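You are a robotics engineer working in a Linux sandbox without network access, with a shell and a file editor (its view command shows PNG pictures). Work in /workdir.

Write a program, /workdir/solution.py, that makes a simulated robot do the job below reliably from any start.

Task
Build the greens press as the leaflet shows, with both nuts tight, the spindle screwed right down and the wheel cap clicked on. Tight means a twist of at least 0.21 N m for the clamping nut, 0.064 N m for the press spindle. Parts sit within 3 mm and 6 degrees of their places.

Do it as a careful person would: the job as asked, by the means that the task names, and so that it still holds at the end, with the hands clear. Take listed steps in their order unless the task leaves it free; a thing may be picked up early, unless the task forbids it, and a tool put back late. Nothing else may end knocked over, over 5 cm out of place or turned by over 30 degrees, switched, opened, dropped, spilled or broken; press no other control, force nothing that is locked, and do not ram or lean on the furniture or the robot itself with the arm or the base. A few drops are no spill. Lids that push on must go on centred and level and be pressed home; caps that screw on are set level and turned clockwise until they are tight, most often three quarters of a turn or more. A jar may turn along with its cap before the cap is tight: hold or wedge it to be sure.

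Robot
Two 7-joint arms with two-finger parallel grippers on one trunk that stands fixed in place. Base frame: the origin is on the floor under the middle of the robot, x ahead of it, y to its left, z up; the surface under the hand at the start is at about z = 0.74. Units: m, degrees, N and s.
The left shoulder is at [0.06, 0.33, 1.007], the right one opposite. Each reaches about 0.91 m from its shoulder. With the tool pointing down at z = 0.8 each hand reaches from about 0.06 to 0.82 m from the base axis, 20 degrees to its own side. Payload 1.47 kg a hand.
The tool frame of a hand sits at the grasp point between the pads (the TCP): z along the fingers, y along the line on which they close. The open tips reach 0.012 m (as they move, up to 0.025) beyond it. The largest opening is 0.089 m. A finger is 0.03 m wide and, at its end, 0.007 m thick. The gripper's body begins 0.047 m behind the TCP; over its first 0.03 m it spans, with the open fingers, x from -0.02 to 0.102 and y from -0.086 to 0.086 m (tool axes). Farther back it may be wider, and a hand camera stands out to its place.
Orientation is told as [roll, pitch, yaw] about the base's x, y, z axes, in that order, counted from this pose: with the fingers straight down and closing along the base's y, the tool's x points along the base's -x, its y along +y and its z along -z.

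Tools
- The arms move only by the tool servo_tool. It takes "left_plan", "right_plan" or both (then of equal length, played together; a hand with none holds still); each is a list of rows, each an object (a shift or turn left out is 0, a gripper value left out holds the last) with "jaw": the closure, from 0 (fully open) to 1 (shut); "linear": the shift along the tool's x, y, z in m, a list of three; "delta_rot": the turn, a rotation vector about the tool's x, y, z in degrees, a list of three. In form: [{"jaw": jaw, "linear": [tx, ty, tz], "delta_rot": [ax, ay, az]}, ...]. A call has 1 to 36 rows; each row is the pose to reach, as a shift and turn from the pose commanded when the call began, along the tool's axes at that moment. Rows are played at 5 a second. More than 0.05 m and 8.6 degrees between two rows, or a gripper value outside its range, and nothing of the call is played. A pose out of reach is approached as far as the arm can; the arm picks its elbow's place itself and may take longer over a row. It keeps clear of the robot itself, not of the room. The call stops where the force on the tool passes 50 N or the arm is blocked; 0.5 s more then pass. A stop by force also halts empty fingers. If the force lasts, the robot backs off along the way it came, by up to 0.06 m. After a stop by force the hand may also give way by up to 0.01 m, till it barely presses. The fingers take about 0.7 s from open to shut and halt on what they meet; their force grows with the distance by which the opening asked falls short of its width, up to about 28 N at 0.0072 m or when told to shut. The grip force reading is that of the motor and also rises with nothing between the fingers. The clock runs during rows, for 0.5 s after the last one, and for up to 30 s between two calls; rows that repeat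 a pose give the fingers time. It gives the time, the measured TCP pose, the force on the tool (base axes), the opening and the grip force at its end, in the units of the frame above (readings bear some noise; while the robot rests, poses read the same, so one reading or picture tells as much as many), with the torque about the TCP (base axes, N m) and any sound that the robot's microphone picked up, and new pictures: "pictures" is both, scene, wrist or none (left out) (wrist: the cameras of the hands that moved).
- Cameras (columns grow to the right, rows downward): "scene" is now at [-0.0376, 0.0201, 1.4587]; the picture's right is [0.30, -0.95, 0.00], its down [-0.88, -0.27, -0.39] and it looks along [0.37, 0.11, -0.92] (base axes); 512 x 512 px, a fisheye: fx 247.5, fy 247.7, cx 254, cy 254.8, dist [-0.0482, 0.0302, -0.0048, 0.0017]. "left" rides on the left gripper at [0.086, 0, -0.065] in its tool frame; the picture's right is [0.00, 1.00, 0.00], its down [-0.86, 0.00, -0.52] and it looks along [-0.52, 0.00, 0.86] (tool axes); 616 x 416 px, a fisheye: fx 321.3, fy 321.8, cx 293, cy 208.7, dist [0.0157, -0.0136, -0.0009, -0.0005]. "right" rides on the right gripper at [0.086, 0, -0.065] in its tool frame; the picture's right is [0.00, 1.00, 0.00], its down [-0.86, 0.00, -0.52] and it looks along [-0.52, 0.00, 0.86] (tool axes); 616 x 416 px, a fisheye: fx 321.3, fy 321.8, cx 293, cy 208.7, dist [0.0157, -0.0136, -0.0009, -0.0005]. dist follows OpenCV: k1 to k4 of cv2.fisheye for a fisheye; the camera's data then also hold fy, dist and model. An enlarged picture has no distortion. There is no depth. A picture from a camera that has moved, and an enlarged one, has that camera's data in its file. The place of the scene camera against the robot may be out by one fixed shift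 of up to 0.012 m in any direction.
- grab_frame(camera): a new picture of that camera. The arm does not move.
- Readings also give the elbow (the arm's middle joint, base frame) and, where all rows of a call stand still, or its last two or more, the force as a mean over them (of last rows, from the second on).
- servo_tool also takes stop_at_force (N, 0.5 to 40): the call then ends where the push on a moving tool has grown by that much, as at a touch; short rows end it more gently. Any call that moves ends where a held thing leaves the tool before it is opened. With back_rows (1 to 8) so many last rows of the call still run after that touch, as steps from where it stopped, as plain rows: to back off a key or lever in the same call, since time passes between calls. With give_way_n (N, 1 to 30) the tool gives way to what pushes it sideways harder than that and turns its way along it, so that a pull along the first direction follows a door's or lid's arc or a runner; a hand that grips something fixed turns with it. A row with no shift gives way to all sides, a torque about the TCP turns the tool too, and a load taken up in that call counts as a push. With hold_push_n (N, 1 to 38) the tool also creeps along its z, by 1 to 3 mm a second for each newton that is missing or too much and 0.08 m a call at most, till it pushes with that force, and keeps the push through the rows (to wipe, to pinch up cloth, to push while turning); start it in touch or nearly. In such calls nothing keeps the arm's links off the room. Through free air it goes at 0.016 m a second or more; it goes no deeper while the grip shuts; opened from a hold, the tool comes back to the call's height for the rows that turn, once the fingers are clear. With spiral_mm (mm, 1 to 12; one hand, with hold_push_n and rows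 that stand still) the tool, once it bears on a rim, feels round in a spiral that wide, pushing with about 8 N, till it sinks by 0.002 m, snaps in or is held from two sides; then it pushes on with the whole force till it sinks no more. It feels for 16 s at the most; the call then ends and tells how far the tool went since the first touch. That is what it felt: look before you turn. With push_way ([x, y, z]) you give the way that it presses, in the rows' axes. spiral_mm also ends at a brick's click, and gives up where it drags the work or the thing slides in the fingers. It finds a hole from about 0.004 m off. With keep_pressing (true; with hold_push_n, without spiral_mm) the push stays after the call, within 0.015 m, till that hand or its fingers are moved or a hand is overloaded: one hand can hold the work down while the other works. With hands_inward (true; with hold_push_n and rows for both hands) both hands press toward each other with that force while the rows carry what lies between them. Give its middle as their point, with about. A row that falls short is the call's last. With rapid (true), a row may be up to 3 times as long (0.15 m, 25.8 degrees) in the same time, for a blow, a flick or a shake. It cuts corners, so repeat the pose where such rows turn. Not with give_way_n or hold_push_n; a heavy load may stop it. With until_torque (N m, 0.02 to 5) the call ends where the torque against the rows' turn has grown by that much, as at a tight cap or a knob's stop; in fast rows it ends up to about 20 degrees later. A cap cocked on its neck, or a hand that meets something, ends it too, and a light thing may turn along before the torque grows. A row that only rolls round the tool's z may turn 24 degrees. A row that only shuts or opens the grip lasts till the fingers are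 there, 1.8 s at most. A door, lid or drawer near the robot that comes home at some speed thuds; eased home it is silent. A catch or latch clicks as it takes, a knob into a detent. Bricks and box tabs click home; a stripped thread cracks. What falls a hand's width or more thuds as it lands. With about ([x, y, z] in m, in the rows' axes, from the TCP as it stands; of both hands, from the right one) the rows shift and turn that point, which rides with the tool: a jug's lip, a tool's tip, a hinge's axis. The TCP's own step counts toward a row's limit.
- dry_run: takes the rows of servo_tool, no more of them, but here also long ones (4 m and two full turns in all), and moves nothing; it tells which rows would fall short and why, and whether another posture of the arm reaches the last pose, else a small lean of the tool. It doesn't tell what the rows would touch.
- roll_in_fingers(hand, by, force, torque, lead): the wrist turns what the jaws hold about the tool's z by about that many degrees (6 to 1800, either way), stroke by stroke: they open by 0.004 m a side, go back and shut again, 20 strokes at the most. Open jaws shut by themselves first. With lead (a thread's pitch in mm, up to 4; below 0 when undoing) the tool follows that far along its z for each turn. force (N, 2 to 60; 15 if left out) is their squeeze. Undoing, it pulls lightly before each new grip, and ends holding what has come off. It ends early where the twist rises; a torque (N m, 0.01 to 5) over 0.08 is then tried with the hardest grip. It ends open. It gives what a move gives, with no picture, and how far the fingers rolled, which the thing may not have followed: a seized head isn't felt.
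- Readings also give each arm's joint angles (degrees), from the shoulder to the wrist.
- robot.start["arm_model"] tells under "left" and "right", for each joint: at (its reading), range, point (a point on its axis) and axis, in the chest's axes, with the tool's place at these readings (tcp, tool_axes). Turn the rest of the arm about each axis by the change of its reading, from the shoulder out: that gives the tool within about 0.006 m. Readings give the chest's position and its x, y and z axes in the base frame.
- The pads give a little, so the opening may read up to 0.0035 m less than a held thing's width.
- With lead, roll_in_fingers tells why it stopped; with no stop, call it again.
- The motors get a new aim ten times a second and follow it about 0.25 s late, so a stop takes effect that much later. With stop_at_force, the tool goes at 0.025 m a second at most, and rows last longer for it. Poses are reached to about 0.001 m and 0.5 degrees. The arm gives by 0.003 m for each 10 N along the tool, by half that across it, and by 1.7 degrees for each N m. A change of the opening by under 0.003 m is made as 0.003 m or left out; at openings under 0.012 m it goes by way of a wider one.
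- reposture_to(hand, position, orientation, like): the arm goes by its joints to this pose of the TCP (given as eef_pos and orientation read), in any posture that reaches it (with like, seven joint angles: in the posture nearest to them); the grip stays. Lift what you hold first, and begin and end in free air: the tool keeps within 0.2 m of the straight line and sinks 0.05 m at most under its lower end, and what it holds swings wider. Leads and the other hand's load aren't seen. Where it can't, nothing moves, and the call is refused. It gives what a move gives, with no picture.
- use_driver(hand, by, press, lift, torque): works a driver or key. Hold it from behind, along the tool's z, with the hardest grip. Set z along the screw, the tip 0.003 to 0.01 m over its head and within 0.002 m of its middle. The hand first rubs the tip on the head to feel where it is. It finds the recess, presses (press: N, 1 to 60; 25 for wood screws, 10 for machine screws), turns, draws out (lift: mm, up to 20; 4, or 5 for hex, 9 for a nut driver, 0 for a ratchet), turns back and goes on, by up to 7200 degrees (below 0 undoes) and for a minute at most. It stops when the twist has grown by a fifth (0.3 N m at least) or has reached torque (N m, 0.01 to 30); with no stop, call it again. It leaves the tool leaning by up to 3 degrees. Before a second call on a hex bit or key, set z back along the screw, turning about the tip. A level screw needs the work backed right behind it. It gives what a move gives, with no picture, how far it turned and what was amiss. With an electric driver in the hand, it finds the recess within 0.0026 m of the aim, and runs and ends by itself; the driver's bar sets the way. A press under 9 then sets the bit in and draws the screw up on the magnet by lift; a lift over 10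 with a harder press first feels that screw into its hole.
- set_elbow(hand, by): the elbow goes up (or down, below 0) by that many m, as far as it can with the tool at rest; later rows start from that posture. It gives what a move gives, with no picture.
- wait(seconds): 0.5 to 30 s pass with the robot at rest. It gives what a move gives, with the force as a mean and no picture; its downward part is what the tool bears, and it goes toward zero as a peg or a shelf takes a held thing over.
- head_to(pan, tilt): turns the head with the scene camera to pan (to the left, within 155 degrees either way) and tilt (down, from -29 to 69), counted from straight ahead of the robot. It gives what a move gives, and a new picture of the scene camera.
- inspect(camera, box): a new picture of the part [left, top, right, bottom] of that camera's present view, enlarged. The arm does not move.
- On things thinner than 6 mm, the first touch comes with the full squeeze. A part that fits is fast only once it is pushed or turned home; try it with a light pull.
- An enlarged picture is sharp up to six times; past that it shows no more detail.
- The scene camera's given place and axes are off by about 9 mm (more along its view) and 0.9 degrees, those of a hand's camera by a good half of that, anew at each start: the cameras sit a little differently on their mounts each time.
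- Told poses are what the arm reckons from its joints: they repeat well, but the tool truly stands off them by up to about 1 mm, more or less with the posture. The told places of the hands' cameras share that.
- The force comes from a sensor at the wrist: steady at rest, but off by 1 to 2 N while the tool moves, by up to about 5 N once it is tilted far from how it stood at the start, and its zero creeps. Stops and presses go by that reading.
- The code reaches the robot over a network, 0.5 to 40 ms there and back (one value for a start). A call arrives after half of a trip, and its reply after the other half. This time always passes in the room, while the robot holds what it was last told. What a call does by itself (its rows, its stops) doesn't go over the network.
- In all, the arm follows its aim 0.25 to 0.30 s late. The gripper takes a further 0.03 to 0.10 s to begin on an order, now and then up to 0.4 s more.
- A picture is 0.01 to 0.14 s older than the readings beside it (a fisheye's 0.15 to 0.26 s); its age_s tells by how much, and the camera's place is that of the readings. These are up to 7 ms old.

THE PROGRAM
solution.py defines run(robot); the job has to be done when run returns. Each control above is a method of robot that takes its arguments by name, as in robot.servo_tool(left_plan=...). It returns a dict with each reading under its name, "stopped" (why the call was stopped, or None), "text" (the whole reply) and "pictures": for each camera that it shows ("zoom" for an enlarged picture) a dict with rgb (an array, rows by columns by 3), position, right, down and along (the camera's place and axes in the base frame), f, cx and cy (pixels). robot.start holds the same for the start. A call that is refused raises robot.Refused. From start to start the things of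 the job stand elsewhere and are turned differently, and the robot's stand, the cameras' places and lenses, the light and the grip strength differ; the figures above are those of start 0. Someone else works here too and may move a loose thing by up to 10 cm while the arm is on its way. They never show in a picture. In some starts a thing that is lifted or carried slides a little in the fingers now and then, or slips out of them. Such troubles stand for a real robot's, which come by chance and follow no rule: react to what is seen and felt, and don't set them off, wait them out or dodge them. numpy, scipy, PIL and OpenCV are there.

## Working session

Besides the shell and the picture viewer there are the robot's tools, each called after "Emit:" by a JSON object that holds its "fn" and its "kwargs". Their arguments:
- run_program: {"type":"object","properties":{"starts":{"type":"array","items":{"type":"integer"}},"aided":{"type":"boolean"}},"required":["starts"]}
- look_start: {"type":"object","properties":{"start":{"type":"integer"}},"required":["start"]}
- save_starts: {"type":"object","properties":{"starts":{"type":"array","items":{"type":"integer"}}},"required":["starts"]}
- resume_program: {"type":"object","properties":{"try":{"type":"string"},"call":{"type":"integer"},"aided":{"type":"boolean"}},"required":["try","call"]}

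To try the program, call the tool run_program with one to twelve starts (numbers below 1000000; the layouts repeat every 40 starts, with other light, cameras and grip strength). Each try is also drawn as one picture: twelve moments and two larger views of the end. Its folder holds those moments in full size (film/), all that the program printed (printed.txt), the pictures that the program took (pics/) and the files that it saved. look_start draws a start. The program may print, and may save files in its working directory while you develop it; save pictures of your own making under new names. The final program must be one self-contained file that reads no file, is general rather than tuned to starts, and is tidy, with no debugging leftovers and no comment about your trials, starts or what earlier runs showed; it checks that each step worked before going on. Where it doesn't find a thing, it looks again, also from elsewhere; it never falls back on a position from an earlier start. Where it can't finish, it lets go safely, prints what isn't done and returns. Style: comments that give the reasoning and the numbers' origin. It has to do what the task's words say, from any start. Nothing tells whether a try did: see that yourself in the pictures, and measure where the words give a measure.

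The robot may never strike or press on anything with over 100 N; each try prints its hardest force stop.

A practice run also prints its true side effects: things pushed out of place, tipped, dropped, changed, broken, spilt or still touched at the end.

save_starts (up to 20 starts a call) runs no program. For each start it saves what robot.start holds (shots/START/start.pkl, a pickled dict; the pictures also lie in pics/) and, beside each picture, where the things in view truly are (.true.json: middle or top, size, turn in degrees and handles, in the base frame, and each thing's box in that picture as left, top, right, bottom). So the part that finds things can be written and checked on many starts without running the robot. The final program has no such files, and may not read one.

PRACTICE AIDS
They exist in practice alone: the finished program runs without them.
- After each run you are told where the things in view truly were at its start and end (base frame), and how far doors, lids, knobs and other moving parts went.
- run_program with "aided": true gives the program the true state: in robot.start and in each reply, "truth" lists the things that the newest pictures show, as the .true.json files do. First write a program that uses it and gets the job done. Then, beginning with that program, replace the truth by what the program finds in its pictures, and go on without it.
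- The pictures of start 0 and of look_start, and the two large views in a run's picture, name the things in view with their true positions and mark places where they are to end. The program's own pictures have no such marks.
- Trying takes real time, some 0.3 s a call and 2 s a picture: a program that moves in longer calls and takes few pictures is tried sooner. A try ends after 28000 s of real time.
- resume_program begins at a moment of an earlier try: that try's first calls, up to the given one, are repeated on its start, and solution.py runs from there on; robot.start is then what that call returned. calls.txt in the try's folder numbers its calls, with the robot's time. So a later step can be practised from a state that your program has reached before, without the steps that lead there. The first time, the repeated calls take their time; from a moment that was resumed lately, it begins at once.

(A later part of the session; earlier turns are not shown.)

```bash
cd /workdir; cat src/p1_geom.py src/p2_shapes.py
```

```text
import math
from itertools import product

import cv2
import numpy as np
from scipy.ndimage import maximum_filter1d
from scipy.optimize import least_squares
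from scipy.spatial.transform import Rotation

MM = 0.001
TABLE = 0.74        # height of the table top, from the robot's description


# --------------------------------------------------------------------------
# Poses are 4 x 4 matrices in the base frame; angles are in degrees.
# --------------------------------------------------------------------------

def frame(position=(0, 0, 0), axes=np.eye(3)):
    pose = np.eye(4)
    pose[:3, :3], pose[:3, 3] = axes, position
    return pose


def turn(order, *angles):
    """Turns about the moving axes named in `order`, as a pose."""
    pose = np.eye(4)
    for axis, angle in zip(order, angles):
        i, j = {"X": (1, 2), "Y": (2, 0), "Z": (0, 1)}[axis]
        step, cos, sin = np.eye(4), math.cos(math.radians(angle)), math.sin(math.radians(angle))
        step[i, i], step[i, j], step[j, i], step[j, j] = cos, -sin, sin, cos
        pose = pose @ step
    return pose


def shift(x=0.0, y=0.0, z=0.0):
    return frame((x, y, z))


def standing(x, y, z=TABLE, yaw=0.0):
    return shift(x, y, z) @ turn("Z", yaw)


def small(step):
    """The pose made of a shift (step[:3]) and a rotation vector (step[3:])."""
    return frame(step[:3], Rotation.from_rotvec(step[3:], degrees=True).as_matrix())


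def as_step(pose):
    return np.r_[pose[:3, 3], Rotation.from_matrix(pose[:3, :3]).as_rotvec(degrees=True)]


def inverse(pose):
    return frame(-pose[:3, :3].T @ pose[:3, 3], pose[:3, :3].T)


def carry(pose, points):
    return np.asarray(points, float) @ pose[:3, :3].T + pose[:3, 3]


def bearing(vector):
    return math.degrees(math.atan2(vector[1], vector[0]))


def heading(angle):
    return np.array([math.cos(math.radians(angle)), math.sin(math.radians(angle)), 0.0])


def wrap(angle, period=360.0):
    return (angle + period / 2) % period - period / 2


def lean(pose):
    """How far the z axis of a pose is from upright."""
    return float(np.degrees(np.arccos(np.clip(pose[2, 2], -1, 1))))


def apart(a, b):
    """Distance between two poses, seen from above."""
    return float(np.linalg.norm(a[:2, 3] - b[:2, 3]))


# --------------------------------------------------------------------------
# Shapes. The same models serve to find a part in a picture and to keep the
# hand clear of it.
# --------------------------------------------------------------------------

class Solid:
    """A section swept along z. All sizes are given in mm.

    The section is a point (which gives round things), a box with the half
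    sides `box`, or a six-lobed star. `profile` lists (z, growth): the section
    grows outward by that much at that height, which also makes chamfers.
    A solid that isn't `drawn` is only an obstacle; it may `slant` along x."""

    def __init__(self, profile, box=None, lobes=0.0, at=(0, 0), hole=False, drawn=True, slant=0.0):
        self.z, self.grow = np.array(profile, float).T * MM
        self.box = None if box is None else np.array(box) * MM
        self.lobes, self.at = lobes * MM, np.array(at) * MM
        self.hole, self.drawn, self.slant = hole, drawn, slant

    def distance(self, points):
        """Roughly the distance of points from the surface; negative inside."""
        z = points[..., 2]
        x, y = points[..., 0] - self.at[0] - self.slant * z, points[..., 1] - self.at[1]
        if self.box is not None:
            side = np.maximum(np.abs(x) - self.box[0], np.abs(y) - self.box[1])
        else:
            side = np.hypot(x, y)
            if self.lobes:
                side = side - self.lobes * np.cos(6 * np.arctan2(y, x))
        side = side - np.interp(z, self.z, self.grow)
        # A hole is open at each end that lies in an outer face.
        if not (self.hole and self.z[0] < MM):
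            side = np.maximum(side, self.z[0] - z)
        return side if self.hole else np.maximum(side, z - self.z[-1])

    def scatter(self):
        """Random points in and about the solid, one in 8 cubic mm."""
        half = self.grow.max() + (np.full(2, self.lobes) if self.box is None else self.box)
        low, high = np.r_[self.at - half, self.z[0]], np.r_[self.at + half, self.z[-1]]
        return np.random.default_rng(0).uniform(low, high, (int(np.prod(high - low) / 8e-9), 3))

    def curves(self, eye, spacing):
        """Its edges and its outline as seen from `eye`, as lines of points."""
        def line(a, b):
            return np.linspace(a, b, max(3, int(np.linalg.norm(np.subtract(b, a)) / spacing)))

        centre = np.r_[self.at, 0.0]
        signs = np.array([(1, 1), (-1, 1), (-1, -1), (1, -1), (1, 1)])
        rings = list(zip(self.z, self.grow))
        for z, grow in rings:
            if self.box is not None:
                corners = np.c_[signs * (self.box + grow), np.full(5, z)] + centre
                yield from (line(a, b) for a, b in zip(corners, corners[1:]))
            elif grow > 0:
                angle = np.linspace(0, 2 * np.pi, max(16, int(2 * np.pi * grow / spacing)))
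                r = grow + self.lobes * np.cos(6 * angle)
                yield np.c_[r * np.cos(angle), r * np.sin(angle), np.full(len(r), z)] + centre
        to_eye = (eye - centre)[:2]
        for (z0, r0), (z1, r1) in zip(rings, rings[1:]):
            if z1 - z0 < 3 * MM or self.lobes or self.hole:
                continue
            if self.box is not None:
                for sign in signs[:4]:
                    yield line(np.r_[sign * (self.box + r0), z0],
                               np.r_[sign * (self.box + r1), z1]) + centre
            elif np.linalg.norm(to_eye) > max(r0, r1):
                opening = np.degrees(np.arccos(r0 / np.linalg.norm(to_eye)))
                for sign in (-1, 1):
                    way = heading(bearing(to_eye) + sign * opening)
                    yield line(way * r0 + (0, 0, z0), way * r1 + (0, 0, z1)) + centre


class Shape:
    """A thing made of solids, with its origin in the middle of its underside.

    period: the turn about z after which it is the same again; 0 if it is round.
    rests: the poses, counted from the table top, in which it is laid out.
    pinches: the places where it may be gripped.
    falls, rescues: further poses in which it may land if it is dropped, and grips for those."""

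    def __init__(self, name, colour, period, solids, rests=(np.eye(4),), pinches=(), falls=(), rescues=()):
        self.name, self.colour, self.period, self.solids = name, colour, period, solids
        self.rests, self.pinches, self.falls, self.rescues = rests, pinches, falls, rescues
        full = [s for s in solids if not s.hole]
        self.height = max(s.z[-1] for s in full)
        self.radius = max(np.linalg.norm(np.abs(s.at) + s.box + s.grow.max()) if s.box is not None
                          else np.linalg.norm(s.at) + s.grow.max() + s.lobes for s in full)
        # Points inside it: they stand for its bulk, and a picture shows its colour there.
        cloud = np.vstack([s.scatter() for s in full if s.drawn])
        self.body = np.random.default_rng(0).permutation(cloud[self.distance(cloud) < 0])[:300]

    def yaws(self, pose, step):
        """Turns about the vertical that move its ends by `step`, until it looks the same again."""
        level = abs(pose[2, 2]) > 0.99
        size = self.radius if level else max(self.radius, self.height / 2)
        return np.arange(0, max(1, self.period) if level else 360, np.clip(np.degrees(step / size), 3, 20))

    def distance(self, points):
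        result = np.inf
        for solid in self.solids:       # a hole cuts the solids listed before it
            own = solid.distance(points)
            result = np.maximum(result, -own) if solid.hole else np.minimum(result, own)
        return result

    def hides(self, points, eye):
        """Which points (in the shape's frame) the shape hides from the eye."""
        rays = eye - points
        length = np.linalg.norm(rays, axis=1, keepdims=True)
        rays = rays / length
        # Only the stretch of each ray within the shape's bounding ball is walked.
        middle, ball = (0, 0, self.height / 2), np.hypot(self.radius, self.height / 2)
        nearest = np.sum((middle - points) * rays, axis=1, keepdims=True)
        half = np.sqrt(np.maximum(0, ball ** 2 + nearest ** 2 - np.sum(
            (middle - points) ** 2, axis=1, keepdims=True)))
        first, last = np.clip(nearest - half, 0, length), np.clip(nearest + half, 0, length)
        hidden = (last > first)[:, 0]
        if hidden.any():
            steps = (first + (last - first) * np.linspace(0.06, 1, 50) ** 2)[hidden]
            walked = points[hidden, None] + rays[hidden, None] * steps[..., None]
            hidden[hidden] = (self.distance(walked) < -0.08 * MM).any(axis=1)
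        return hidden

    def edges(self, eye, spacing):
        """Points on the edges that the eye sees, and the edges' directions."""
        curves = [c for s in self.solids if s.drawn for c in s.curves(eye, spacing)]
        points = np.vstack([(c[1:] + c[:-1]) / 2 for c in curves])
        ways = np.vstack([np.diff(c, axis=0) for c in curves])
        keep = (np.abs(self.distance(points)) < 0.3 * MM) & ~self.hides(points, eye)
        return points[keep], ways[keep] / np.linalg.norm(ways[keep], axis=1, keepdims=True)


def barrel(radius, z0, z1, chamfer=0.0, **more):
    """A cylinder whose upper edge is chamfered."""
    top = [(z1 - chamfer, radius), (z1, radius - chamfer)] if chamfer else [(z1, radius)]
    return Solid([(z0, radius)] + top, **more)


def brick(length, width, z0, z1, **more):
    return Solid([(z0, 0), (z1, 0)], box=(length / 2, width / 2), **more)


def bore(radius, z0, z1, chamfer=0.0, **more):
    """A round hole. It overshoots a little so that it leaves no skin."""
    return barrel(radius, z0 - 0.1, z1 + 0.1, -chamfer, hole=True, **more)


def slot(side, z0, z1):
    return brick(side, side, z0 - 0.1, z1 + 0.1, hole=True)


class Pinch:
    """A grip across `width` on the line through (x, y), closing along y. All in mm.

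    The tips stay above the height `low`, and the part lies `bite` deep between the
    pads. This is told in the frame `base`, in which the hand comes from above.
    The grip can be repeated every `every` degrees round the part's axis. A part
    that is gripped haphazardly may be wider by `play`."""

    def __init__(self, width, low, bite, x=0, y=0, every=15, base=np.eye(4), play=0):
        self.width, self.low, self.bite, self.at = width * MM, low * MM, bite * MM, (x * MM, y * MM)
        self.spins, self.base, self.play = range(0, 360, every), base, play * MM


def lying(height, tip=90.0, middle=0.0):
    """A part tipped over by `tip` degrees; the point `middle` mm up its axis is `height` mm high."""
    return shift(z=height * MM) @ turn("Y", tip) @ shift(z=-middle * MM)


def squat(width, height, waist, every=15, reversible=False, falls=()):
    """How a small part may land, on its side or its head, and the grips for that."""
    side, head = lying(width / 2, 90, waist), lying(height, 180)
    rescues = [Pinch(across, low, width / 2 - low, every=every, base=inverse(side) @ turn("Z", way))
               for way, across in ((0, width), (90, height), (180, width), (270, height))
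               for low in (1.5, width / 2 - 6)]
    if reversible:
        return {"falls": [side], "rescues": rescues}
    return {"falls": [side, head, *falls], "rescues": rescues + [Pinch(width, 1.5, 5, every=every, base=head)]}


# The sizes (mm) were measured in enlarged pictures of the parts.
ROD_X = 105
STAND = Shape("press stand", "metal", 180, [
    brick(260, 170, 0, 10),
    *[Solid([(10, 5), (160, 5), (161, 4), (180, 4), (181, 3)], at=(x, 0)) for x in (-ROD_X, ROD_X)],
    *[Solid([(10, 5), (12, 5), (20, 0.5)], at=(x, y))
      for x in (-57.8, 57.8) for y in (-57.8, 57.8)]])
# A flat pad bridges a curved wall, so these 3 mm walls grip like 4.6 mm ones.
DISH = Shape("drip dish", "white", 0, [barrel(75, 0, 28), bore(72, 4, 28)],
             pinches=[Pinch(4.6, 7, 10, y=y) for y in (-72.7, 72.7)])
CUP = Shape("strainer cup", "metal", 0, [barrel(68, 0, 60), bore(65, 4, 60)],
            pinches=[Pinch(4.8, 30, 12, y=y) for y in (-65.6, 65.6)])
TRIVET = Shape("cross trivet", "black", 90, [brick(137.6, 11.5, 0, 11.8), brick(11.5, 137.6, 0, 11.8)],
               pinches=[Pinch(12, 1.5, 5, x=x, every=90) for x in (-26, 26)])
PLATE = Shape("press plate", "white", 0, [barrel(62, 0, 6.3), barrel(12, 6.3, 74.6)],
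              pinches=[Pinch(24, 46, 12)], falls=[lying(50, 126, 6.3)])
SLEEVE = Shape("long sleeve", "black", 0, [barrel(11, 0, 110, 0.6), bore(5.4, 0, 110, 0.9)],
               rests=[shift(z=8 * MM)], falls=[lying(11, 90, 55)],
               pinches=[Pinch(22, 76, 12), Pinch(22, 62, 6), Pinch(22, 62, 3)])
BEAM = Shape("cross beam", "green", 180, [
    brick(250, 39.9, 0.3, 11.9), slot(25.2, 0.3, 11.9),
    *[bore(5.85, 0.3, 11.9, at=(x, 0)) for x in (-ROD_X, ROD_X)]],
             pinches=[Pinch(40, 1.5, 5, x=x, every=180) for x in (0, -50, 50)])
SPACER = Shape("short spacer", "white", 0, [barrel(11, 0, 16), bore(6, 0, 16)],
               pinches=[Pinch(22, 2, 7)], **squat(22, 16, 8, reversible=True))
BUSH = Shape("square bush", "brass", 90, [brick(24, 24, 0, 10), brick(36, 36, 10, 26), bore(7, 0, 26)],
             pinches=[Pinch(36, 12, 7, every=90)], **squat(36, 26, 18, every=90, falls=[lying(10, 56)]))
WASHER = Shape("thick washer", "brass", 0, [barrel(13, 0, 8.2, 0.5), bore(4.7, 0, 8.2, 0.5)],
               pinches=[Pinch(26, 1.5, 3)], **squat(26, 8.2, 4.1, reversible=True))
NUT = Shape("clamping nut", "red", 60,
            [barrel(9, 0, 5), barrel(15.6, 5, 17, 0.8, lobes=1.25), bore(4.3, 0, 17)],
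            pinches=[Pinch(29.6, 3, 7, every=60)], **squat(31.5, 17, 11))
# How the spindle's square is turned matters only once the wheel has to go on it.
SHAFT = [barrel(6.9, 0, 52), barrel(15.5, 52, 67, 0.8), barrel(4, 85, 94, 1)]
SPINDLE = Shape("press spindle", "metal", 0, SHAFT + [barrel(7, 67, 85, drawn=False)],
                rests=[lying(15.7, 80, 52), np.eye(4)],
                pinches=[Pinch(31.5, 54, 9), Pinch(31.5, 44, 11), Pinch(31.5, 44, 6),
                         Pinch(15, 9.5, 4, base=shift(z=59.5 * MM) @ turn("X", 90))])
SQUARED_SPINDLE = Shape("press spindle", "metal", 90, SHAFT + [brick(11.8, 11.8, 67, 85)])
WHEEL = Shape("hand wheel", "red", 90,
              [barrel(50, 0.9, 10.6), bore(39, 0, 10.6), brick(80, 7.8, 2, 8.9), brick(7.8, 80, 2, 8.9),
               barrel(15, 0.9, 18), slot(13.1, 0, 18)],
              pinches=[Pinch(24, 11, 3, every=90)],     # in line with the spokes the hub grips as 24 mm
              falls=[lying(18, 180)],
              rescues=[Pinch(14, 2, 10, y=y, every=90, base=lying(18, 180) @ turn("Z", 45)) for y in (-43, 43)])
CAP = Shape("wheel cap", "black", 0, [Solid([(0, 12), (12.4, 12), (15, 0)])],
            pinches=[Pinch(24, 2.5, 4.5)], **squat(24, 15, 7))
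BLOCK = Shape("spindle block", "wood", 90, [brick(56, 56, 0, 40), bore(7.9, 4, 40)])
# The part of the rack that one sleeve stands on.
PEG = Shape("rack peg", "wood", 0, [barrel(32, 0, 8), barrel(4, 8, 48)])
# An A3 page that leans back by 30 degrees, away from the robot. Of its base only the front is seen.
LEAFLET = Shape("leaflet", "metal", 180,
                [brick(40, 420, 0, 3), brick(192, 418, 0, 3, at=(77, 0), drawn=False),
                 brick(60, 418, 3, 260, at=(11, 0), drawn=False, slant=0.577)],
                rests=[turn("Z", -90)])


class Thing:
    def __init__(self, shape, pose):
        self.shape, self.pose = shape, pose

    def middle(self):
        return carry(self.pose, (0, 0, self.shape.height / 2))

    def points(self):
        return carry(self.pose, self.shape.body)

    def foot(self):
        """The point under its middle, at the height of its underside."""
        return np.r_[self.middle()[:2], self.points()[:, 2].min()]

    def hides(self, points, eye):
        back = inverse(self.pose)
        return self.shape.hides(carry(back, points), carry(back, eye))

    def likely_turns(self, most):
        """The turns about the vertical that are worth trying in a search."""
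        upright_and_round = self.shape.period == 0 and abs(self.pose[2, 2]) > 0.99
        return (0,) if upright_and_round else np.linspace(-most, most, 1 + 2 * int(np.ceil(most / 4)))

    def distance(self, points):
        return self.shape.distance(carry(inverse(self.pose), points))

    def gap(self, things):
        return min(thing.distance(self.points()).min() for thing in things)

    def overlaps(self, other, share=0.1):
        """Whether the other one takes up this share of its room."""
        return (other.distance(self.points()) < 0.5 * MM).mean() > share


def clearance(balls, things):
    """The smallest gap between balls (x, y, z, radius) and the table or these things."""
    gap = (balls[:, 2] - balls[:, 3]).min() - TABLE
    for thing in things:
        bound = np.hypot(thing.shape.radius, thing.shape.height / 2)
        near = balls[np.linalg.norm(balls[:, :3] - thing.middle(), axis=1) - balls[:, 3] < bound + gap]
        if len(near):
            gap = min(gap, (thing.distance(near[:, :3]) - near[:, 3]).min())
    return gap


def hand_balls(opening):
    """Balls (x, y, z, radius) that fill the hand, in the tool's frame; sizes from pictures of it.

    The fingers are true to size. The rest is some 5 mm stouter than it is."""
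    face, tip = opening / 2 / MM, tip_length(opening) / MM
    finger = ([(x, face + 3.5, tip - 3.5, 3.5) for x in (-11.5, -5.7, 0, 5.7, 11.5)]
              + [(x, face + 6.5, tip - z, 6.5) for x in (-8.5, 0, 8.5) for z in (13, 22, 31, 40)]
              + [(x, face + y, tip - z, 9) for x in (-9, 9)
                 for y, z in ((9, 50), (18, 52), (28, 58), (37, 66), (32, 78))]
              + [(0, 32, -72, 25), (0, 24, -100, 35), (0, 14, -140, 45)])
    rest = [(0, 0, -72, 25), (0, 0, -185, 48), (0, 0, -240, 58), (0, 50, -160, 28), (-42, 0, -85, 22),
            (-42, 0, -108, 22), (94, 0, -78, 29), (65, 0, -100, 22), (40, 0, -120, 22)]
    return np.vstack([finger, np.multiply(finger, (1, -1, 1, 1)), rest]) * MM


def tip_length(opening):
    """How far the fingertips reach beyond the TCP; they swing on 55 mm links."""
    return float(np.sqrt(0.055 ** 2 - (opening / 2 - 0.009) ** 2) - 0.0305)


def carry_balls(pose, balls):
    return np.c_[carry(pose, balls[:, :3]), balls[:, 3]]
```

```bash
cd /workdir; cat src/p3_vision.py src/p4_find.py
```

```text
# --------------------------------------------------------------------------
# Pictures, and fitting shapes to the edges in them
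# --------------------------------------------------------------------------

# Bounds on (warmth, greenness, lightness): log ratios of the colour channels, counted from
# those of the blue table, which takes out the camera's colour cast and exposure.
COLOURS = {"table": ((-0.2, -0.07, -9), (0.13, 0.07, 9)),
           "white": ((0.22, -0.08, -0.15), (0.55, 0.08, 9)),
           "black": ((0.13, -0.08, -9), (0.55, 0.08, -0.3)),
           "metal": ((0.13, -0.08, -9), (0.55, 0.08, 9)),
           "green": ((-0.2, 0.12, -9), (0.4, 9, 9)),
           "red": ((0.55, -9, -9), (9, -0.17, 9)),
           "brass": ((0.5, 0.07, -9), (9, 9, 9)),
           "wood": ((0.58, -0.1, -9), (1.25, 0.1, 9))}
BITS = {name: np.uint8(1 << number) for number, name in enumerate(COLOURS)}


class View:
    """A picture with its camera. `hand` holds the balls of the hand that is in it."""

    def __init__(self, picture, fix=np.eye(4), hand=()):
        axes = np.array([picture["right"], picture["down"], picture["along"]], float).T
        self.told = frame(picture["position"], Rotation.from_matrix(axes).as_matrix())
        self.focal = np.array([picture["f"], picture.get("fy", picture["f"])])
        self.centre = np.array([picture["cx"], picture["cy"]])
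        self.fisheye = picture.get("dist")
        self.rgb = np.asarray(picture["rgb"])
        # On a log scale an edge between two dark faces counts like one between bright ones.
        self.tone = cv2.GaussianBlur(np.log(self.rgb.astype(np.float32) + 30), (0, 0), 0.8)
        self.hidden_by = []     # things that may stand in the way
        self.hand = hand
        self.correct(fix)

    def correct(self, fix):
        """Go from the camera's told pose to its true one, and blank out the fingers."""
        self.pose = self.told @ fix
        self.open = np.zeros(self.rgb.shape[:2], np.uint8)
        self.open[3:-3, 3:-3] = 1
        for *centre, radius in self.hand:
            local = carry(inverse(self.pose), centre)
            if local[2] > 0.5 * np.linalg.norm(local) > radius:
                ring = local + (radius + MM) * np.array([heading(a) for a in range(0, 360, 30)])
                cv2.fillConvexPoly(self.open, self.lens(ring).astype(np.int32), 0)

    def hues(self):
        red, green, blue = cv2.split(np.log(cv2.GaussianBlur(self.rgb.astype(np.float32), (0, 0), 0.7) + 12))
        return np.dstack([red - blue, green - (red + blue) / 2, (red + green + blue) / 3])

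    def table_hue(self):
        """In a wide view, the table is the bluest large thing in sight."""
        hues = self.hues()
        return np.median(hues[hues[..., 0] < np.percentile(hues[..., 0], 8) + 0.08], axis=0)

    def colours(self, table_hue):
        """A map of the picture with a bit set for each colour that a pixel may have."""
        hues = self.hues() - table_hue
        return sum(np.all((hues > low) & (hues < high), axis=2) * BITS[name]
                   for name, (low, high) in COLOURS.items())

    def bend(self, angle):
        return 1 + sum(k * angle ** (2 * i + 2) for i, k in enumerate(self.fisheye))

    def lens(self, local):
        """Pixels of points given in the camera's frame."""
        if self.fisheye is None:
            flat = local[..., :2] / np.maximum(local[..., 2:], 1e-6)
        else:
            off = np.linalg.norm(local[..., :2], axis=-1, keepdims=True) + 1e-12
            angle = np.arctan2(off, local[..., 2:])
            flat = local[..., :2] / off * angle * self.bend(np.minimum(angle, 1.3))
        return flat * self.focal + self.centre

    def pixels(self, points):
        return self.lens(carry(inverse(self.pose), points))

    def on_level(self, pixels, z):
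        """Where the rays through these pixels meet the height z."""
        flat = (np.asarray(pixels, float) - self.centre) / self.focal
        ahead = np.ones(flat.shape[:-1] + (1,))
        if self.fisheye is not None:
            angle = bent = np.linalg.norm(flat, axis=-1, keepdims=True) + 1e-12
            for _ in range(6):
                angle = bent / self.bend(angle)
            flat, ahead = flat / bent * np.sin(angle), np.cos(angle)
        rays = np.concatenate([flat, ahead], axis=-1) @ self.pose[:3, :3].T
        return self.pose[:3, 3] + rays * (z - self.pose[2, 3]) / np.minimum(rays[..., 2:], -1e-3)

    def shows(self, pixels):
        """Whether these pixels lie in the picture and clear of the fingers."""
        if not pixels.size:
            return np.zeros(pixels.shape[:-1], bool)
        grid = pixels.reshape(len(pixels), -1, 2).astype(np.float32)
        return cv2.remap(self.open, grid, None, cv2.INTER_NEAREST).reshape(pixels.shape[:-1]) > 0

    def sees(self, points):
        """Whether these points are in the picture, with no other thing in front of them."""
        seen = self.shows(self.pixels(points))
        for other in self.hidden_by:
            seen[seen] = ~other.hides(points[seen], self.pose[:3, 3])
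        return seen

    def scale(self, point):
        """Pixels per metre at this point."""
        return self.focal[0] / np.linalg.norm(point - self.pose[:3, 3])

    def edges(self, shape, pose):
        """The edge points of a shape (in its frame) that this picture should show."""
        spacing = np.clip(shape.radius / 18, 0.8 * MM, 4 * MM)
        points, ways = shape.edges(carry(inverse(pose), self.pose[:3, 3]), spacing)
        keep = self.sees(carry(pose, points))
        return points[keep], ways[keep]

    def outline(self, local_pose, points, ways):
        """Pixels and unit normals of edge points, for a pose in the camera's frame."""
        pixels = self.lens(carry(local_pose, points))
        along = self.lens(carry(local_pose, points + ways * 0.1 * MM)) - pixels
        along /= np.linalg.norm(along, axis=1, keepdims=True) + 1e-12
        return pixels, along[:, ::-1] * (1, -1)

    def nearest_edges(self, pixels, normals, reach):
        """Offset (px) along each normal to the likeliest edge, and how clear that edge is."""
        offsets = np.arange(-int(reach) - 3, int(reach) + 4)
        profile = 0
        for aside in (-1.5, 0, 1.5):        # three lines side by side average the grain away
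            start = pixels + aside * normals[:, ::-1] * (1, -1)
            grid = (start[:, None] + offsets[:, None] * normals[:, None]).astype(np.float32)
            profile = profile + cv2.remap(self.tone, grid, None, cv2.INTER_LINEAR,
                                          borderMode=cv2.BORDER_REPLICATE) / 3
        slope = np.linalg.norm(profile[:, 2:] - profile[:, :-2], axis=2) / 2
        before, here, after = slope[:, :-2], slope[:, 1:-1], slope[:, 2:]
        peak = (here >= before) & (here > after) & (here > 0.012)
        where = offsets[2:-2] + 0.5 * (after - before) / np.maximum(2 * here - before - after, 1e-6)
        clear = peak * here ** 2 / (here ** 2 + 0.035 ** 2)
        best = np.argmax(clear * np.exp(-2 * (where * peak / reach) ** 2), axis=1)
        rows = np.arange(len(pixels))
        return (where * peak)[rows, best], clear[rows, best]

    def edge_field(self, blur):
        """Edge direction at each pixel as a doubled angle, weighted by clearness and spread."""
        gx = cv2.Sobel(self.tone, -1, 1, 0, scale=1 / 8)
        gy = cv2.Sobel(self.tone, -1, 0, 1, scale=1 / 8)
        xx, yy, xy = (gx * gx).sum(2), (gy * gy).sum(2), (gx * gy).sum(2)
        field = np.dstack([xx - yy, 2 * xy]) / (xx + yy + 0.05 ** 2)[..., None]
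        return cv2.GaussianBlur(field, (0, 0), blur)


def search(views, shape, guess, span, yaws=(0,)):
    """The best pose on a grid of level shifts (up to `span`) and turns about the vertical."""
    step = max(span / 10, 0.5 * MM)
    line = np.arange(-span, span + step / 2, step)
    shifts = np.stack(np.meshgrid(line, line, [0.0]), axis=-1).reshape(-1, 3)
    middle = Thing(shape, guess).middle()
    poses = [shift(*middle) @ turn("Z", yaw) @ shift(*-middle) @ guess for yaw in yaws]
    scores = np.zeros((len(poses), len(shifts))) - 1e-3 * np.linalg.norm(shifts, axis=1)
    for view in views:
        field = view.edge_field(max(1.0, 0.7 * step * view.scale(guess[:3, 3])))
        for score, pose in zip(scores, poses):
            points, ways = view.edges(shape, pose)
            if len(points) >= 10:
                _, normals = view.outline(inverse(view.pose) @ pose, points, ways)
                doubled = np.c_[normals[:, 0] ** 2 - normals[:, 1] ** 2, 2 * normals.prod(axis=1)]
                grid = view.pixels(carry(pose, points) + shifts[:, None]).astype(np.float32)
                score += (cv2.remap(field, grid, None, cv2.INTER_LINEAR) * doubled).sum(2).mean(1)
    best_pose, best_shift = np.unravel_index(scores.argmax(), scores.shape)
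    return shift(*shifts[best_shift]) @ poses[best_pose]


def adjust(sightings, sigma, reach):
    """Robust least squares on the distances between model edges and picture edges.

    A sighting is (view, shape, place); place(x) gives the shape's pose in that
    camera's frame for the unknowns x, which are expected within `sigma` of 0.
    Edges are first sought within `reach` (m), then ever closer.
    Returns x and the share of the model's edges that the pictures confirm."""
    sigma = np.asarray(sigma, float)
    free, x = np.flatnonzero(sigma), np.zeros(len(sigma))
    support = 0.0
    for stage in np.geomspace(reach, 0.4 * MM, 4):
        samples = [view.edges(shape, view.pose @ place(x)) for view, shape, place in sightings]
        for _ in range(3):
            rows, misses, hits = [np.diag(1 / sigma[free])], [-x[free] / sigma[free]], []
            for (view, _, place), (points, ways) in zip(sightings, samples):
                if len(points) < 10:
                    continue
                pose = place(x)
                scale = view.focal[0] / np.linalg.norm(carry(pose, points.mean(0)))
                window = max(2.0, stage * scale)
                pixels, normals = view.outline(pose, points, ways)
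                offset, clear = view.nearest_edges(pixels, normals, window)
                hits.append((clear > 0.2) & (np.abs(offset) < max(1.2, 0.35 * MM * scale)))
                # Errors along an edge go together: a picture counts as 16 points, each good
                # to a third of the window.
                weight = (np.sqrt(clear * 16 / len(points)) * 3 / window) / (1 + (2 * offset / window) ** 2)
                slopes = []
                for i in free:
                    step = np.eye(len(x))[i] * sigma[i] * 1e-3
                    moved = view.lens(carry(place(x + step), points)) - pixels
                    slopes.append((moved * normals).sum(1) / step[i])
                rows.append(np.array(slopes).T * weight[:, None])
                misses.append(offset * weight)
            x[free] += np.linalg.lstsq(np.vstack(rows), np.concatenate(misses), rcond=None)[0]
            support = float(np.concatenate(hits).mean()) if hits else 0.0
    return x, support


def fit(views, shape, guess, sigma, reach=2 * MM, pivot=None):
    """Refine a pose. `sigma` tells how far it may shift along and turn about the axes of `pivot`."""
    if pivot is None:
        pivot = frame(carry(guess, (0, 0, shape.height / 2)))

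    def moved(x):
        return pivot @ small(x) @ inverse(pivot) @ guess

    x, support = adjust([(v, shape, lambda x, v=v: inverse(v.pose) @ moved(x)) for v in views],
                        sigma, reach)
    return moved(x), support


def identify(views, shape, foot, table_hue):
    """The pose of a part that has landed in some way near this point, or None if it isn't there."""
    colours = [view.colours(table_hue) & BITS[shape.colour] > 0 for view in views]

    def resting(axes, point):
        pose = frame(axes=axes[:3, :3])
        return shift(*point - Thing(shape, pose).foot()) @ pose

    def judge(pose, support):
        """A pose that accounts for more edges wins: a part may show all that another way up would."""
        edges, own = 0, [np.zeros(1)]
        for view, colour in zip(views, colours):
            edges += len(view.edges(shape, pose)[0])
            points = carry(pose, shape.body)
            column, row = view.pixels(points[view.sees(points)]).astype(int).T
            own.append(colour[row, column])
        own = np.concatenate(own).mean()
        return edges * (support - 0.4) * own, support > 0.5 and own > 0.4, support, pose

    def attempt(guess, span, yaws):
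        guess = search(views, shape, guess, span, yaws)
        return judge(*fit(views, shape, guess, [0.004, 0.004, 0.006, 6, 6, 5], span / 5))

    def best(results, count):
        return sorted(results, key=lambda result: -result[0])[:count]

    # First as if it lay level, there or on a flat part; then leaning every way.
    results = best([attempt(resting(rest, foot + (0, 0, lift)), 0.03, shape.yaws(rest, 5 * MM))
                    for rest in (*shape.rests, *shape.falls) for lift in (0, 11 * MM)], 2)
    if results[0][2] < 0.8:
        results += [attempt(resting(small(np.r_[0, 0, 0, heading(way) * tilt]) @ pose,
                                    np.r_[Thing(shape, pose).middle()[:2], foot[2]]), 0.015, (-4, 0, 4))
                    for *_, pose in results for tilt in (10, 22) for way in range(0, 360, 60)]
    _, sure, _, pose = best(results, 1)[0]
    if not sure:
        return None
    # What lies nearly in one of its resting poses, or nearly on the table, does so exactly.
    for rest in (*shape.rests, *shape.falls):
        if abs(lean(pose) - lean(rest)) < 2.5:
            middle, up = Thing(shape, pose).middle(), pose[:3, 2]
            righting = small(np.r_[0, 0, 0, heading(bearing(up) + 90) * (lean(rest) - lean(pose))])
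            pose = shift(*middle) @ righting @ shift(*-middle) @ pose
            break
    height = Thing(shape, pose).foot()[2] - TABLE
    return shift(z=-height + 0.2 * MM) @ pose if height < 2.5 * MM else pose


def edge_turn(views, shape, pose):
    """By how much the straight, level edges of a square thing are turned against this pose.

    On a small square the edges' directions tell that far better than their places do."""
    turns = []
    for view in views:
        points, ways = view.edges(shape, pose)
        points = carry(pose, points[np.abs(ways[:, :2]).max(axis=1) > 0.9999])
        pixels = view.pixels(points)
        field = view.edge_field(0.4 * MM * view.scale(points.mean(0)))
        across, up = cv2.remap(field, pixels[None].astype(np.float32), None, cv2.INTER_LINEAR)[0].T
        normal = np.arctan2(up, across) / 2
        along = view.on_level(pixels + np.c_[-np.sin(normal), np.cos(normal)], points[:, 2:]) - points
        turns += [wrap(bearing(way) - bearing(pose[:3, 0]), 90) for way in along[np.hypot(across, up) > 0.15]]
    return float(np.median([angle for angle in turns if abs(angle) < 15] or [0]))


def calibrate(views, thing, span):
    """The correction of a hand camera's pose, from views of one thing lying on the table.

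    Seen from several sides, the thing seems to stand in several places; the
    correction is the one that makes them agree. It is sought within `span`.
    Also returns the thing's pose and whether the views bear the result out."""
    shape, seen, supports = thing.shape, [], []
    for view in views:
        # Most of the error lies along the view, where it changes the apparent size.
        guesses = [search([view], shape, shift(z=dz) @ thing.pose, 2.5 * span, thing.likely_turns(3))
                   for dz in np.linspace(-span, span, 5)]
        pose, support = max((fit([view], shape, guess, [0.005] * 3 + [0.5, 0.5, 3]) for guess in guesses),
                            key=lambda result: result[1])
        seen.append(inverse(view.pose) @ pose)
        supports.append(support)

    # The camera's correction, about 5 mm and half a degree by the robot's description,
    # then the thing's shift and turn on the table.
    sigma = np.array([0.006, 0.006, 0.01, 0.5, 0.5, 0.5, 0.02, 0.02, 0, 0, 0, 3])

    def misses(x):      # in units of what one picture and the arm's own reckoning are good to
        return np.array([as_step(inverse(view.pose @ small(x[:6]) @ local) @ thing.pose @ small(x[6:]))
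                         for view, local in zip(views, seen)]) / [0.0004, 0.0004, 0.0004, 1, 1, 0.2]

    x = sigma * least_squares(lambda u: np.r_[misses(u * sigma).ravel(), u], np.zeros(12), loss="soft_l1").x
    agreed = min(supports) > 0.6 and np.abs(misses(x)).max() < 5
    return small(x[:6]), thing.pose @ small(x[6:]), agreed

# --------------------------------------------------------------------------
# Finding things anywhere on the table: first by colour, then by their edges
# --------------------------------------------------------------------------

class Survey:
    """Views of the table, laid over a grid of cells and layers above it."""

    CELL, LAYER = 2.5 * MM, 8 * MM
    AREA = ((0.1, 1.05), (-0.55, 0.95))     # a little more than the hands reach, in x and y
    # Where a dropped part may lie: on the table, on a flat part, on the press plate, on a fitted beam.
    PERCHES = (0, 10 * MM, 36 * MM, 132 * MM, 160 * MM)

    def __init__(self, views):
        self.views, self.colours = views, [view.colours(view.table_hue()) for view in views]
        self.layers, self.maps = {}, {}
        self.grid = np.stack(np.meshgrid(*[np.arange(*span, self.CELL) for span in self.AREA],
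                                         indexing="ij"), axis=-1)
        # The table top is the convex hull of the larger patches of its colour.
        blue = sum(((seen & BITS["table"] > 0) - 0.5) * weight for seen, weight in self.layer(0)) > 0
        blue = cv2.morphologyEx(blue.astype(np.uint8), cv2.MORPH_OPEN, np.ones((9, 9)))
        self.table = np.zeros_like(blue)
        if blue.any():
            cv2.fillConvexPoly(self.table, cv2.convexHull(cv2.findNonZero(blue)), 1)
        # How far each cell is from the table's edge; negative outside.
        self.inland = self.CELL * (cv2.distanceTransform(self.table, cv2.DIST_L2, 3)
                                   - cv2.distanceTransform(1 - self.table, cv2.DIST_L2, 3))

    def layer(self, number):
        """For each view, the colours seen through a layer's cells and how much they count (0 to 255)."""
        if number not in self.layers:
            points = np.insert(self.grid, 2, TABLE + (number + 0.5) * self.LAYER, axis=2).astype(np.float32)
            self.layers[number] = []
            for view, colours in zip(self.views, self.colours):
                pixels, rays = view.pixels(points).astype(np.float32), view.pose[:3, 3] - points
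                # Steep views count most, since little is hidden from them.
                steep = (rays[..., 2] / np.linalg.norm(rays, axis=2)) ** 6
                weight = (255 * steep * (steep > 0.02) * view.shows(pixels)).astype(np.uint8)
                self.layers[number].append((cv2.remap(colours, pixels, None, cv2.INTER_NEAREST), weight))
        return self.layers[number]

    def evidence(self, colour, number):
        """Three maps: that a cell is filled with this colour, that it is free, and that it is unlike it.

        One view that sees the table or a wooden holder through a cell proves it free.
        Beyond the table's edge the grey floor tells little either way."""
        if (colour, number) not in self.maps:
            filled, total, free = np.zeros((3, *self.table.shape), np.float32)
            for seen, weight in self.layer(number):
                own, ground = seen & BITS[colour] > 0, seen & (BITS["table"] | BITS["wood"]) > 0
                filled, total = filled + own * weight, total + weight
                free = np.maximum(free, (weight > 0) * ~own * np.float32(0.4 + 0.6 * ground))
            self.maps[colour, number] = (filled / (total + 0.3) * np.float32(0.7 + 0.3 * self.table),
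                                         np.where(self.table, free, np.float32(0.8)), np.ceil(free))
        return self.maps[colour, number]

    def average(self, colour, kind, points):
        """The mean evidence at these points, with their origin put on each cell in turn."""
        return sum(np.roll(self.evidence(colour, int(max(0, z) / self.LAYER))[kind],
                           (-round(x / self.CELL), -round(y / self.CELL)), axis=(0, 1))
                   for x, y, z in points) / len(points)

    def room(self, things, height=2 * MM):
        """A map of how far each cell is from these things at a height above the table, up to 0.1 m."""
        room = np.full(self.table.shape, 0.1)
        for thing in things:
            near = np.abs(self.grid - thing.middle()[:2]).max(axis=2) < thing.shape.radius + 0.1
            points = np.insert(self.grid[near], 2, TABLE + height, axis=1)
            room[near] = np.minimum(room[near], thing.distance(points))
        return room

    def matches(self, shape, rest, height, allowed, count, least):
        """The allowed places at this height where the shape's colour fills it and ends round it."""
        bulk = carry(rest, shape.body)
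        # The border: points a little outside the shape, as seen from above.
        ways = np.random.default_rng(0).uniform(0, 360, len(bulk))
        border = bulk + (5 * MM + shape.radius / 8) * np.array([heading(way) for way in ways])
        plumb = border[:, None] * (1, 1, 0) + np.linspace((0, 0, MM), (0, 0, bulk[:, 2].max()), 30)
        gaps = shape.distance(carry(inverse(rest), plumb)).min(axis=1)
        border = border[gaps > 0.6 * gaps.max()][:32]

        yaws = shape.yaws(rest, 9 * MM)
        poses = [standing(0, 0, height, yaw) for yaw in yaws]
        # Squaring the border's share tells a whole thing from the rim of a larger one.
        scores = np.array([self.average(shape.colour, 0, carry(pose, bulk[:32])) * allowed
                           * self.average(shape.colour, 2 if height else 1, carry(pose, border)) ** 2
                           for pose in poses])
        size = np.linalg.norm(bulk[:, :2], axis=1).max()
        for _ in range(count):
            k, i, j = np.unravel_index(scores.argmax(), scores.shape)
            if scores[k, i, j] < least:
                break
            yield scores[k, i, j], Thing(shape, shift(*self.grid[i, j], TABLE) @ poses[k] @ rest)
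            near = np.linalg.norm(self.grid - self.grid[i, j], axis=2) < max(0.02, size / 2)
            # A long thing may lie the other way round, so that stays open.
            alike = (np.abs(wrap(yaws - yaws[k])) < 95) | (abs(rest[2, 2]) > 0.99)
            scores[alike[:, None, None] & near] = 0

    def within(self, points, distance):
        """A map of the cells this close to any of these points."""
        return np.any([np.linalg.norm(self.grid - point[:2], axis=2) < distance for point in points], axis=0)

    def detect(self, shape, known, area, strayed=False, hints=()):
        """Likely things of this shape in an area, besides the known ones, as (score, thing); best first.

        A part that has strayed may lie any way up, and on top of others. `hints` are poses to try."""
        self.maps = {key: maps for key, maps in self.maps.items() if key[0] == shape.colour}    # saves memory
        # Parts may overhang the table. Only the wooden block shares its place with another thing.
        area, solid = area & (self.inland > -0.01), [other for other in known if other.shape is not BLOCK]
        leads = [(0.9, Thing(shape, pose)) for pose in hints]
        if shape is SPINDLE:
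            leads += [(0.9, Thing(shape, other.pose)) for other in known if other.shape is BLOCK]
        # The floor and the wall beside the table are grey and white, which makes for false leads.
        count = 14 if shape.radius < 0.02 else 5
        for height in self.PERCHES if strayed else (0,):
            allowed = area & (self.room(solid, height + (5 if strayed else 2) * MM) > 0)
            if height:
                allowed &= self.room(known, height - 7 * MM) < 0
            for rest in (*shape.rests, *shape.falls * strayed) if allowed.any() else ():
                leads += self.matches(shape, rest, height, allowed, 3 if height else count, 0.1 if strayed else 0.2)
        results = []
        for colour, thing in leads:
            body = thing.points()
            views = sorted(self.views, key=lambda v: v.scale(thing.middle())
                           * v.shows(v.pixels(body)).mean())[-2:]
            for view in views:
                view.hidden_by = known
            span = 6 * MM + max(shape.radius, shape.height * np.sin(np.radians(lean(thing.pose)))) / 8
            thing.pose, support = fit(
                views, shape, search(views, shape, thing.pose, span, thing.likely_turns(8)),
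                [0.005, 0.005, 0.004 * strayed, 3 * strayed, 3 * strayed, 4], span / 3)
            # What is mostly hidden behind the leaflet may match by chance.
            hidden = sum(other.hides(body, views[-1].pose[:3, 3]).mean()
                         for other in known if other.shape is LEAFLET)
            results.append((colour * support * (1 - hidden), thing))
        found = []
        for score, thing in sorted(results, key=lambda result: -result[0]):
            if not any(thing.overlaps(other, 0.35 if strayed else 0.1) for other in known + [t for _, t in found]):
                found.append((score, thing))
        return found
```

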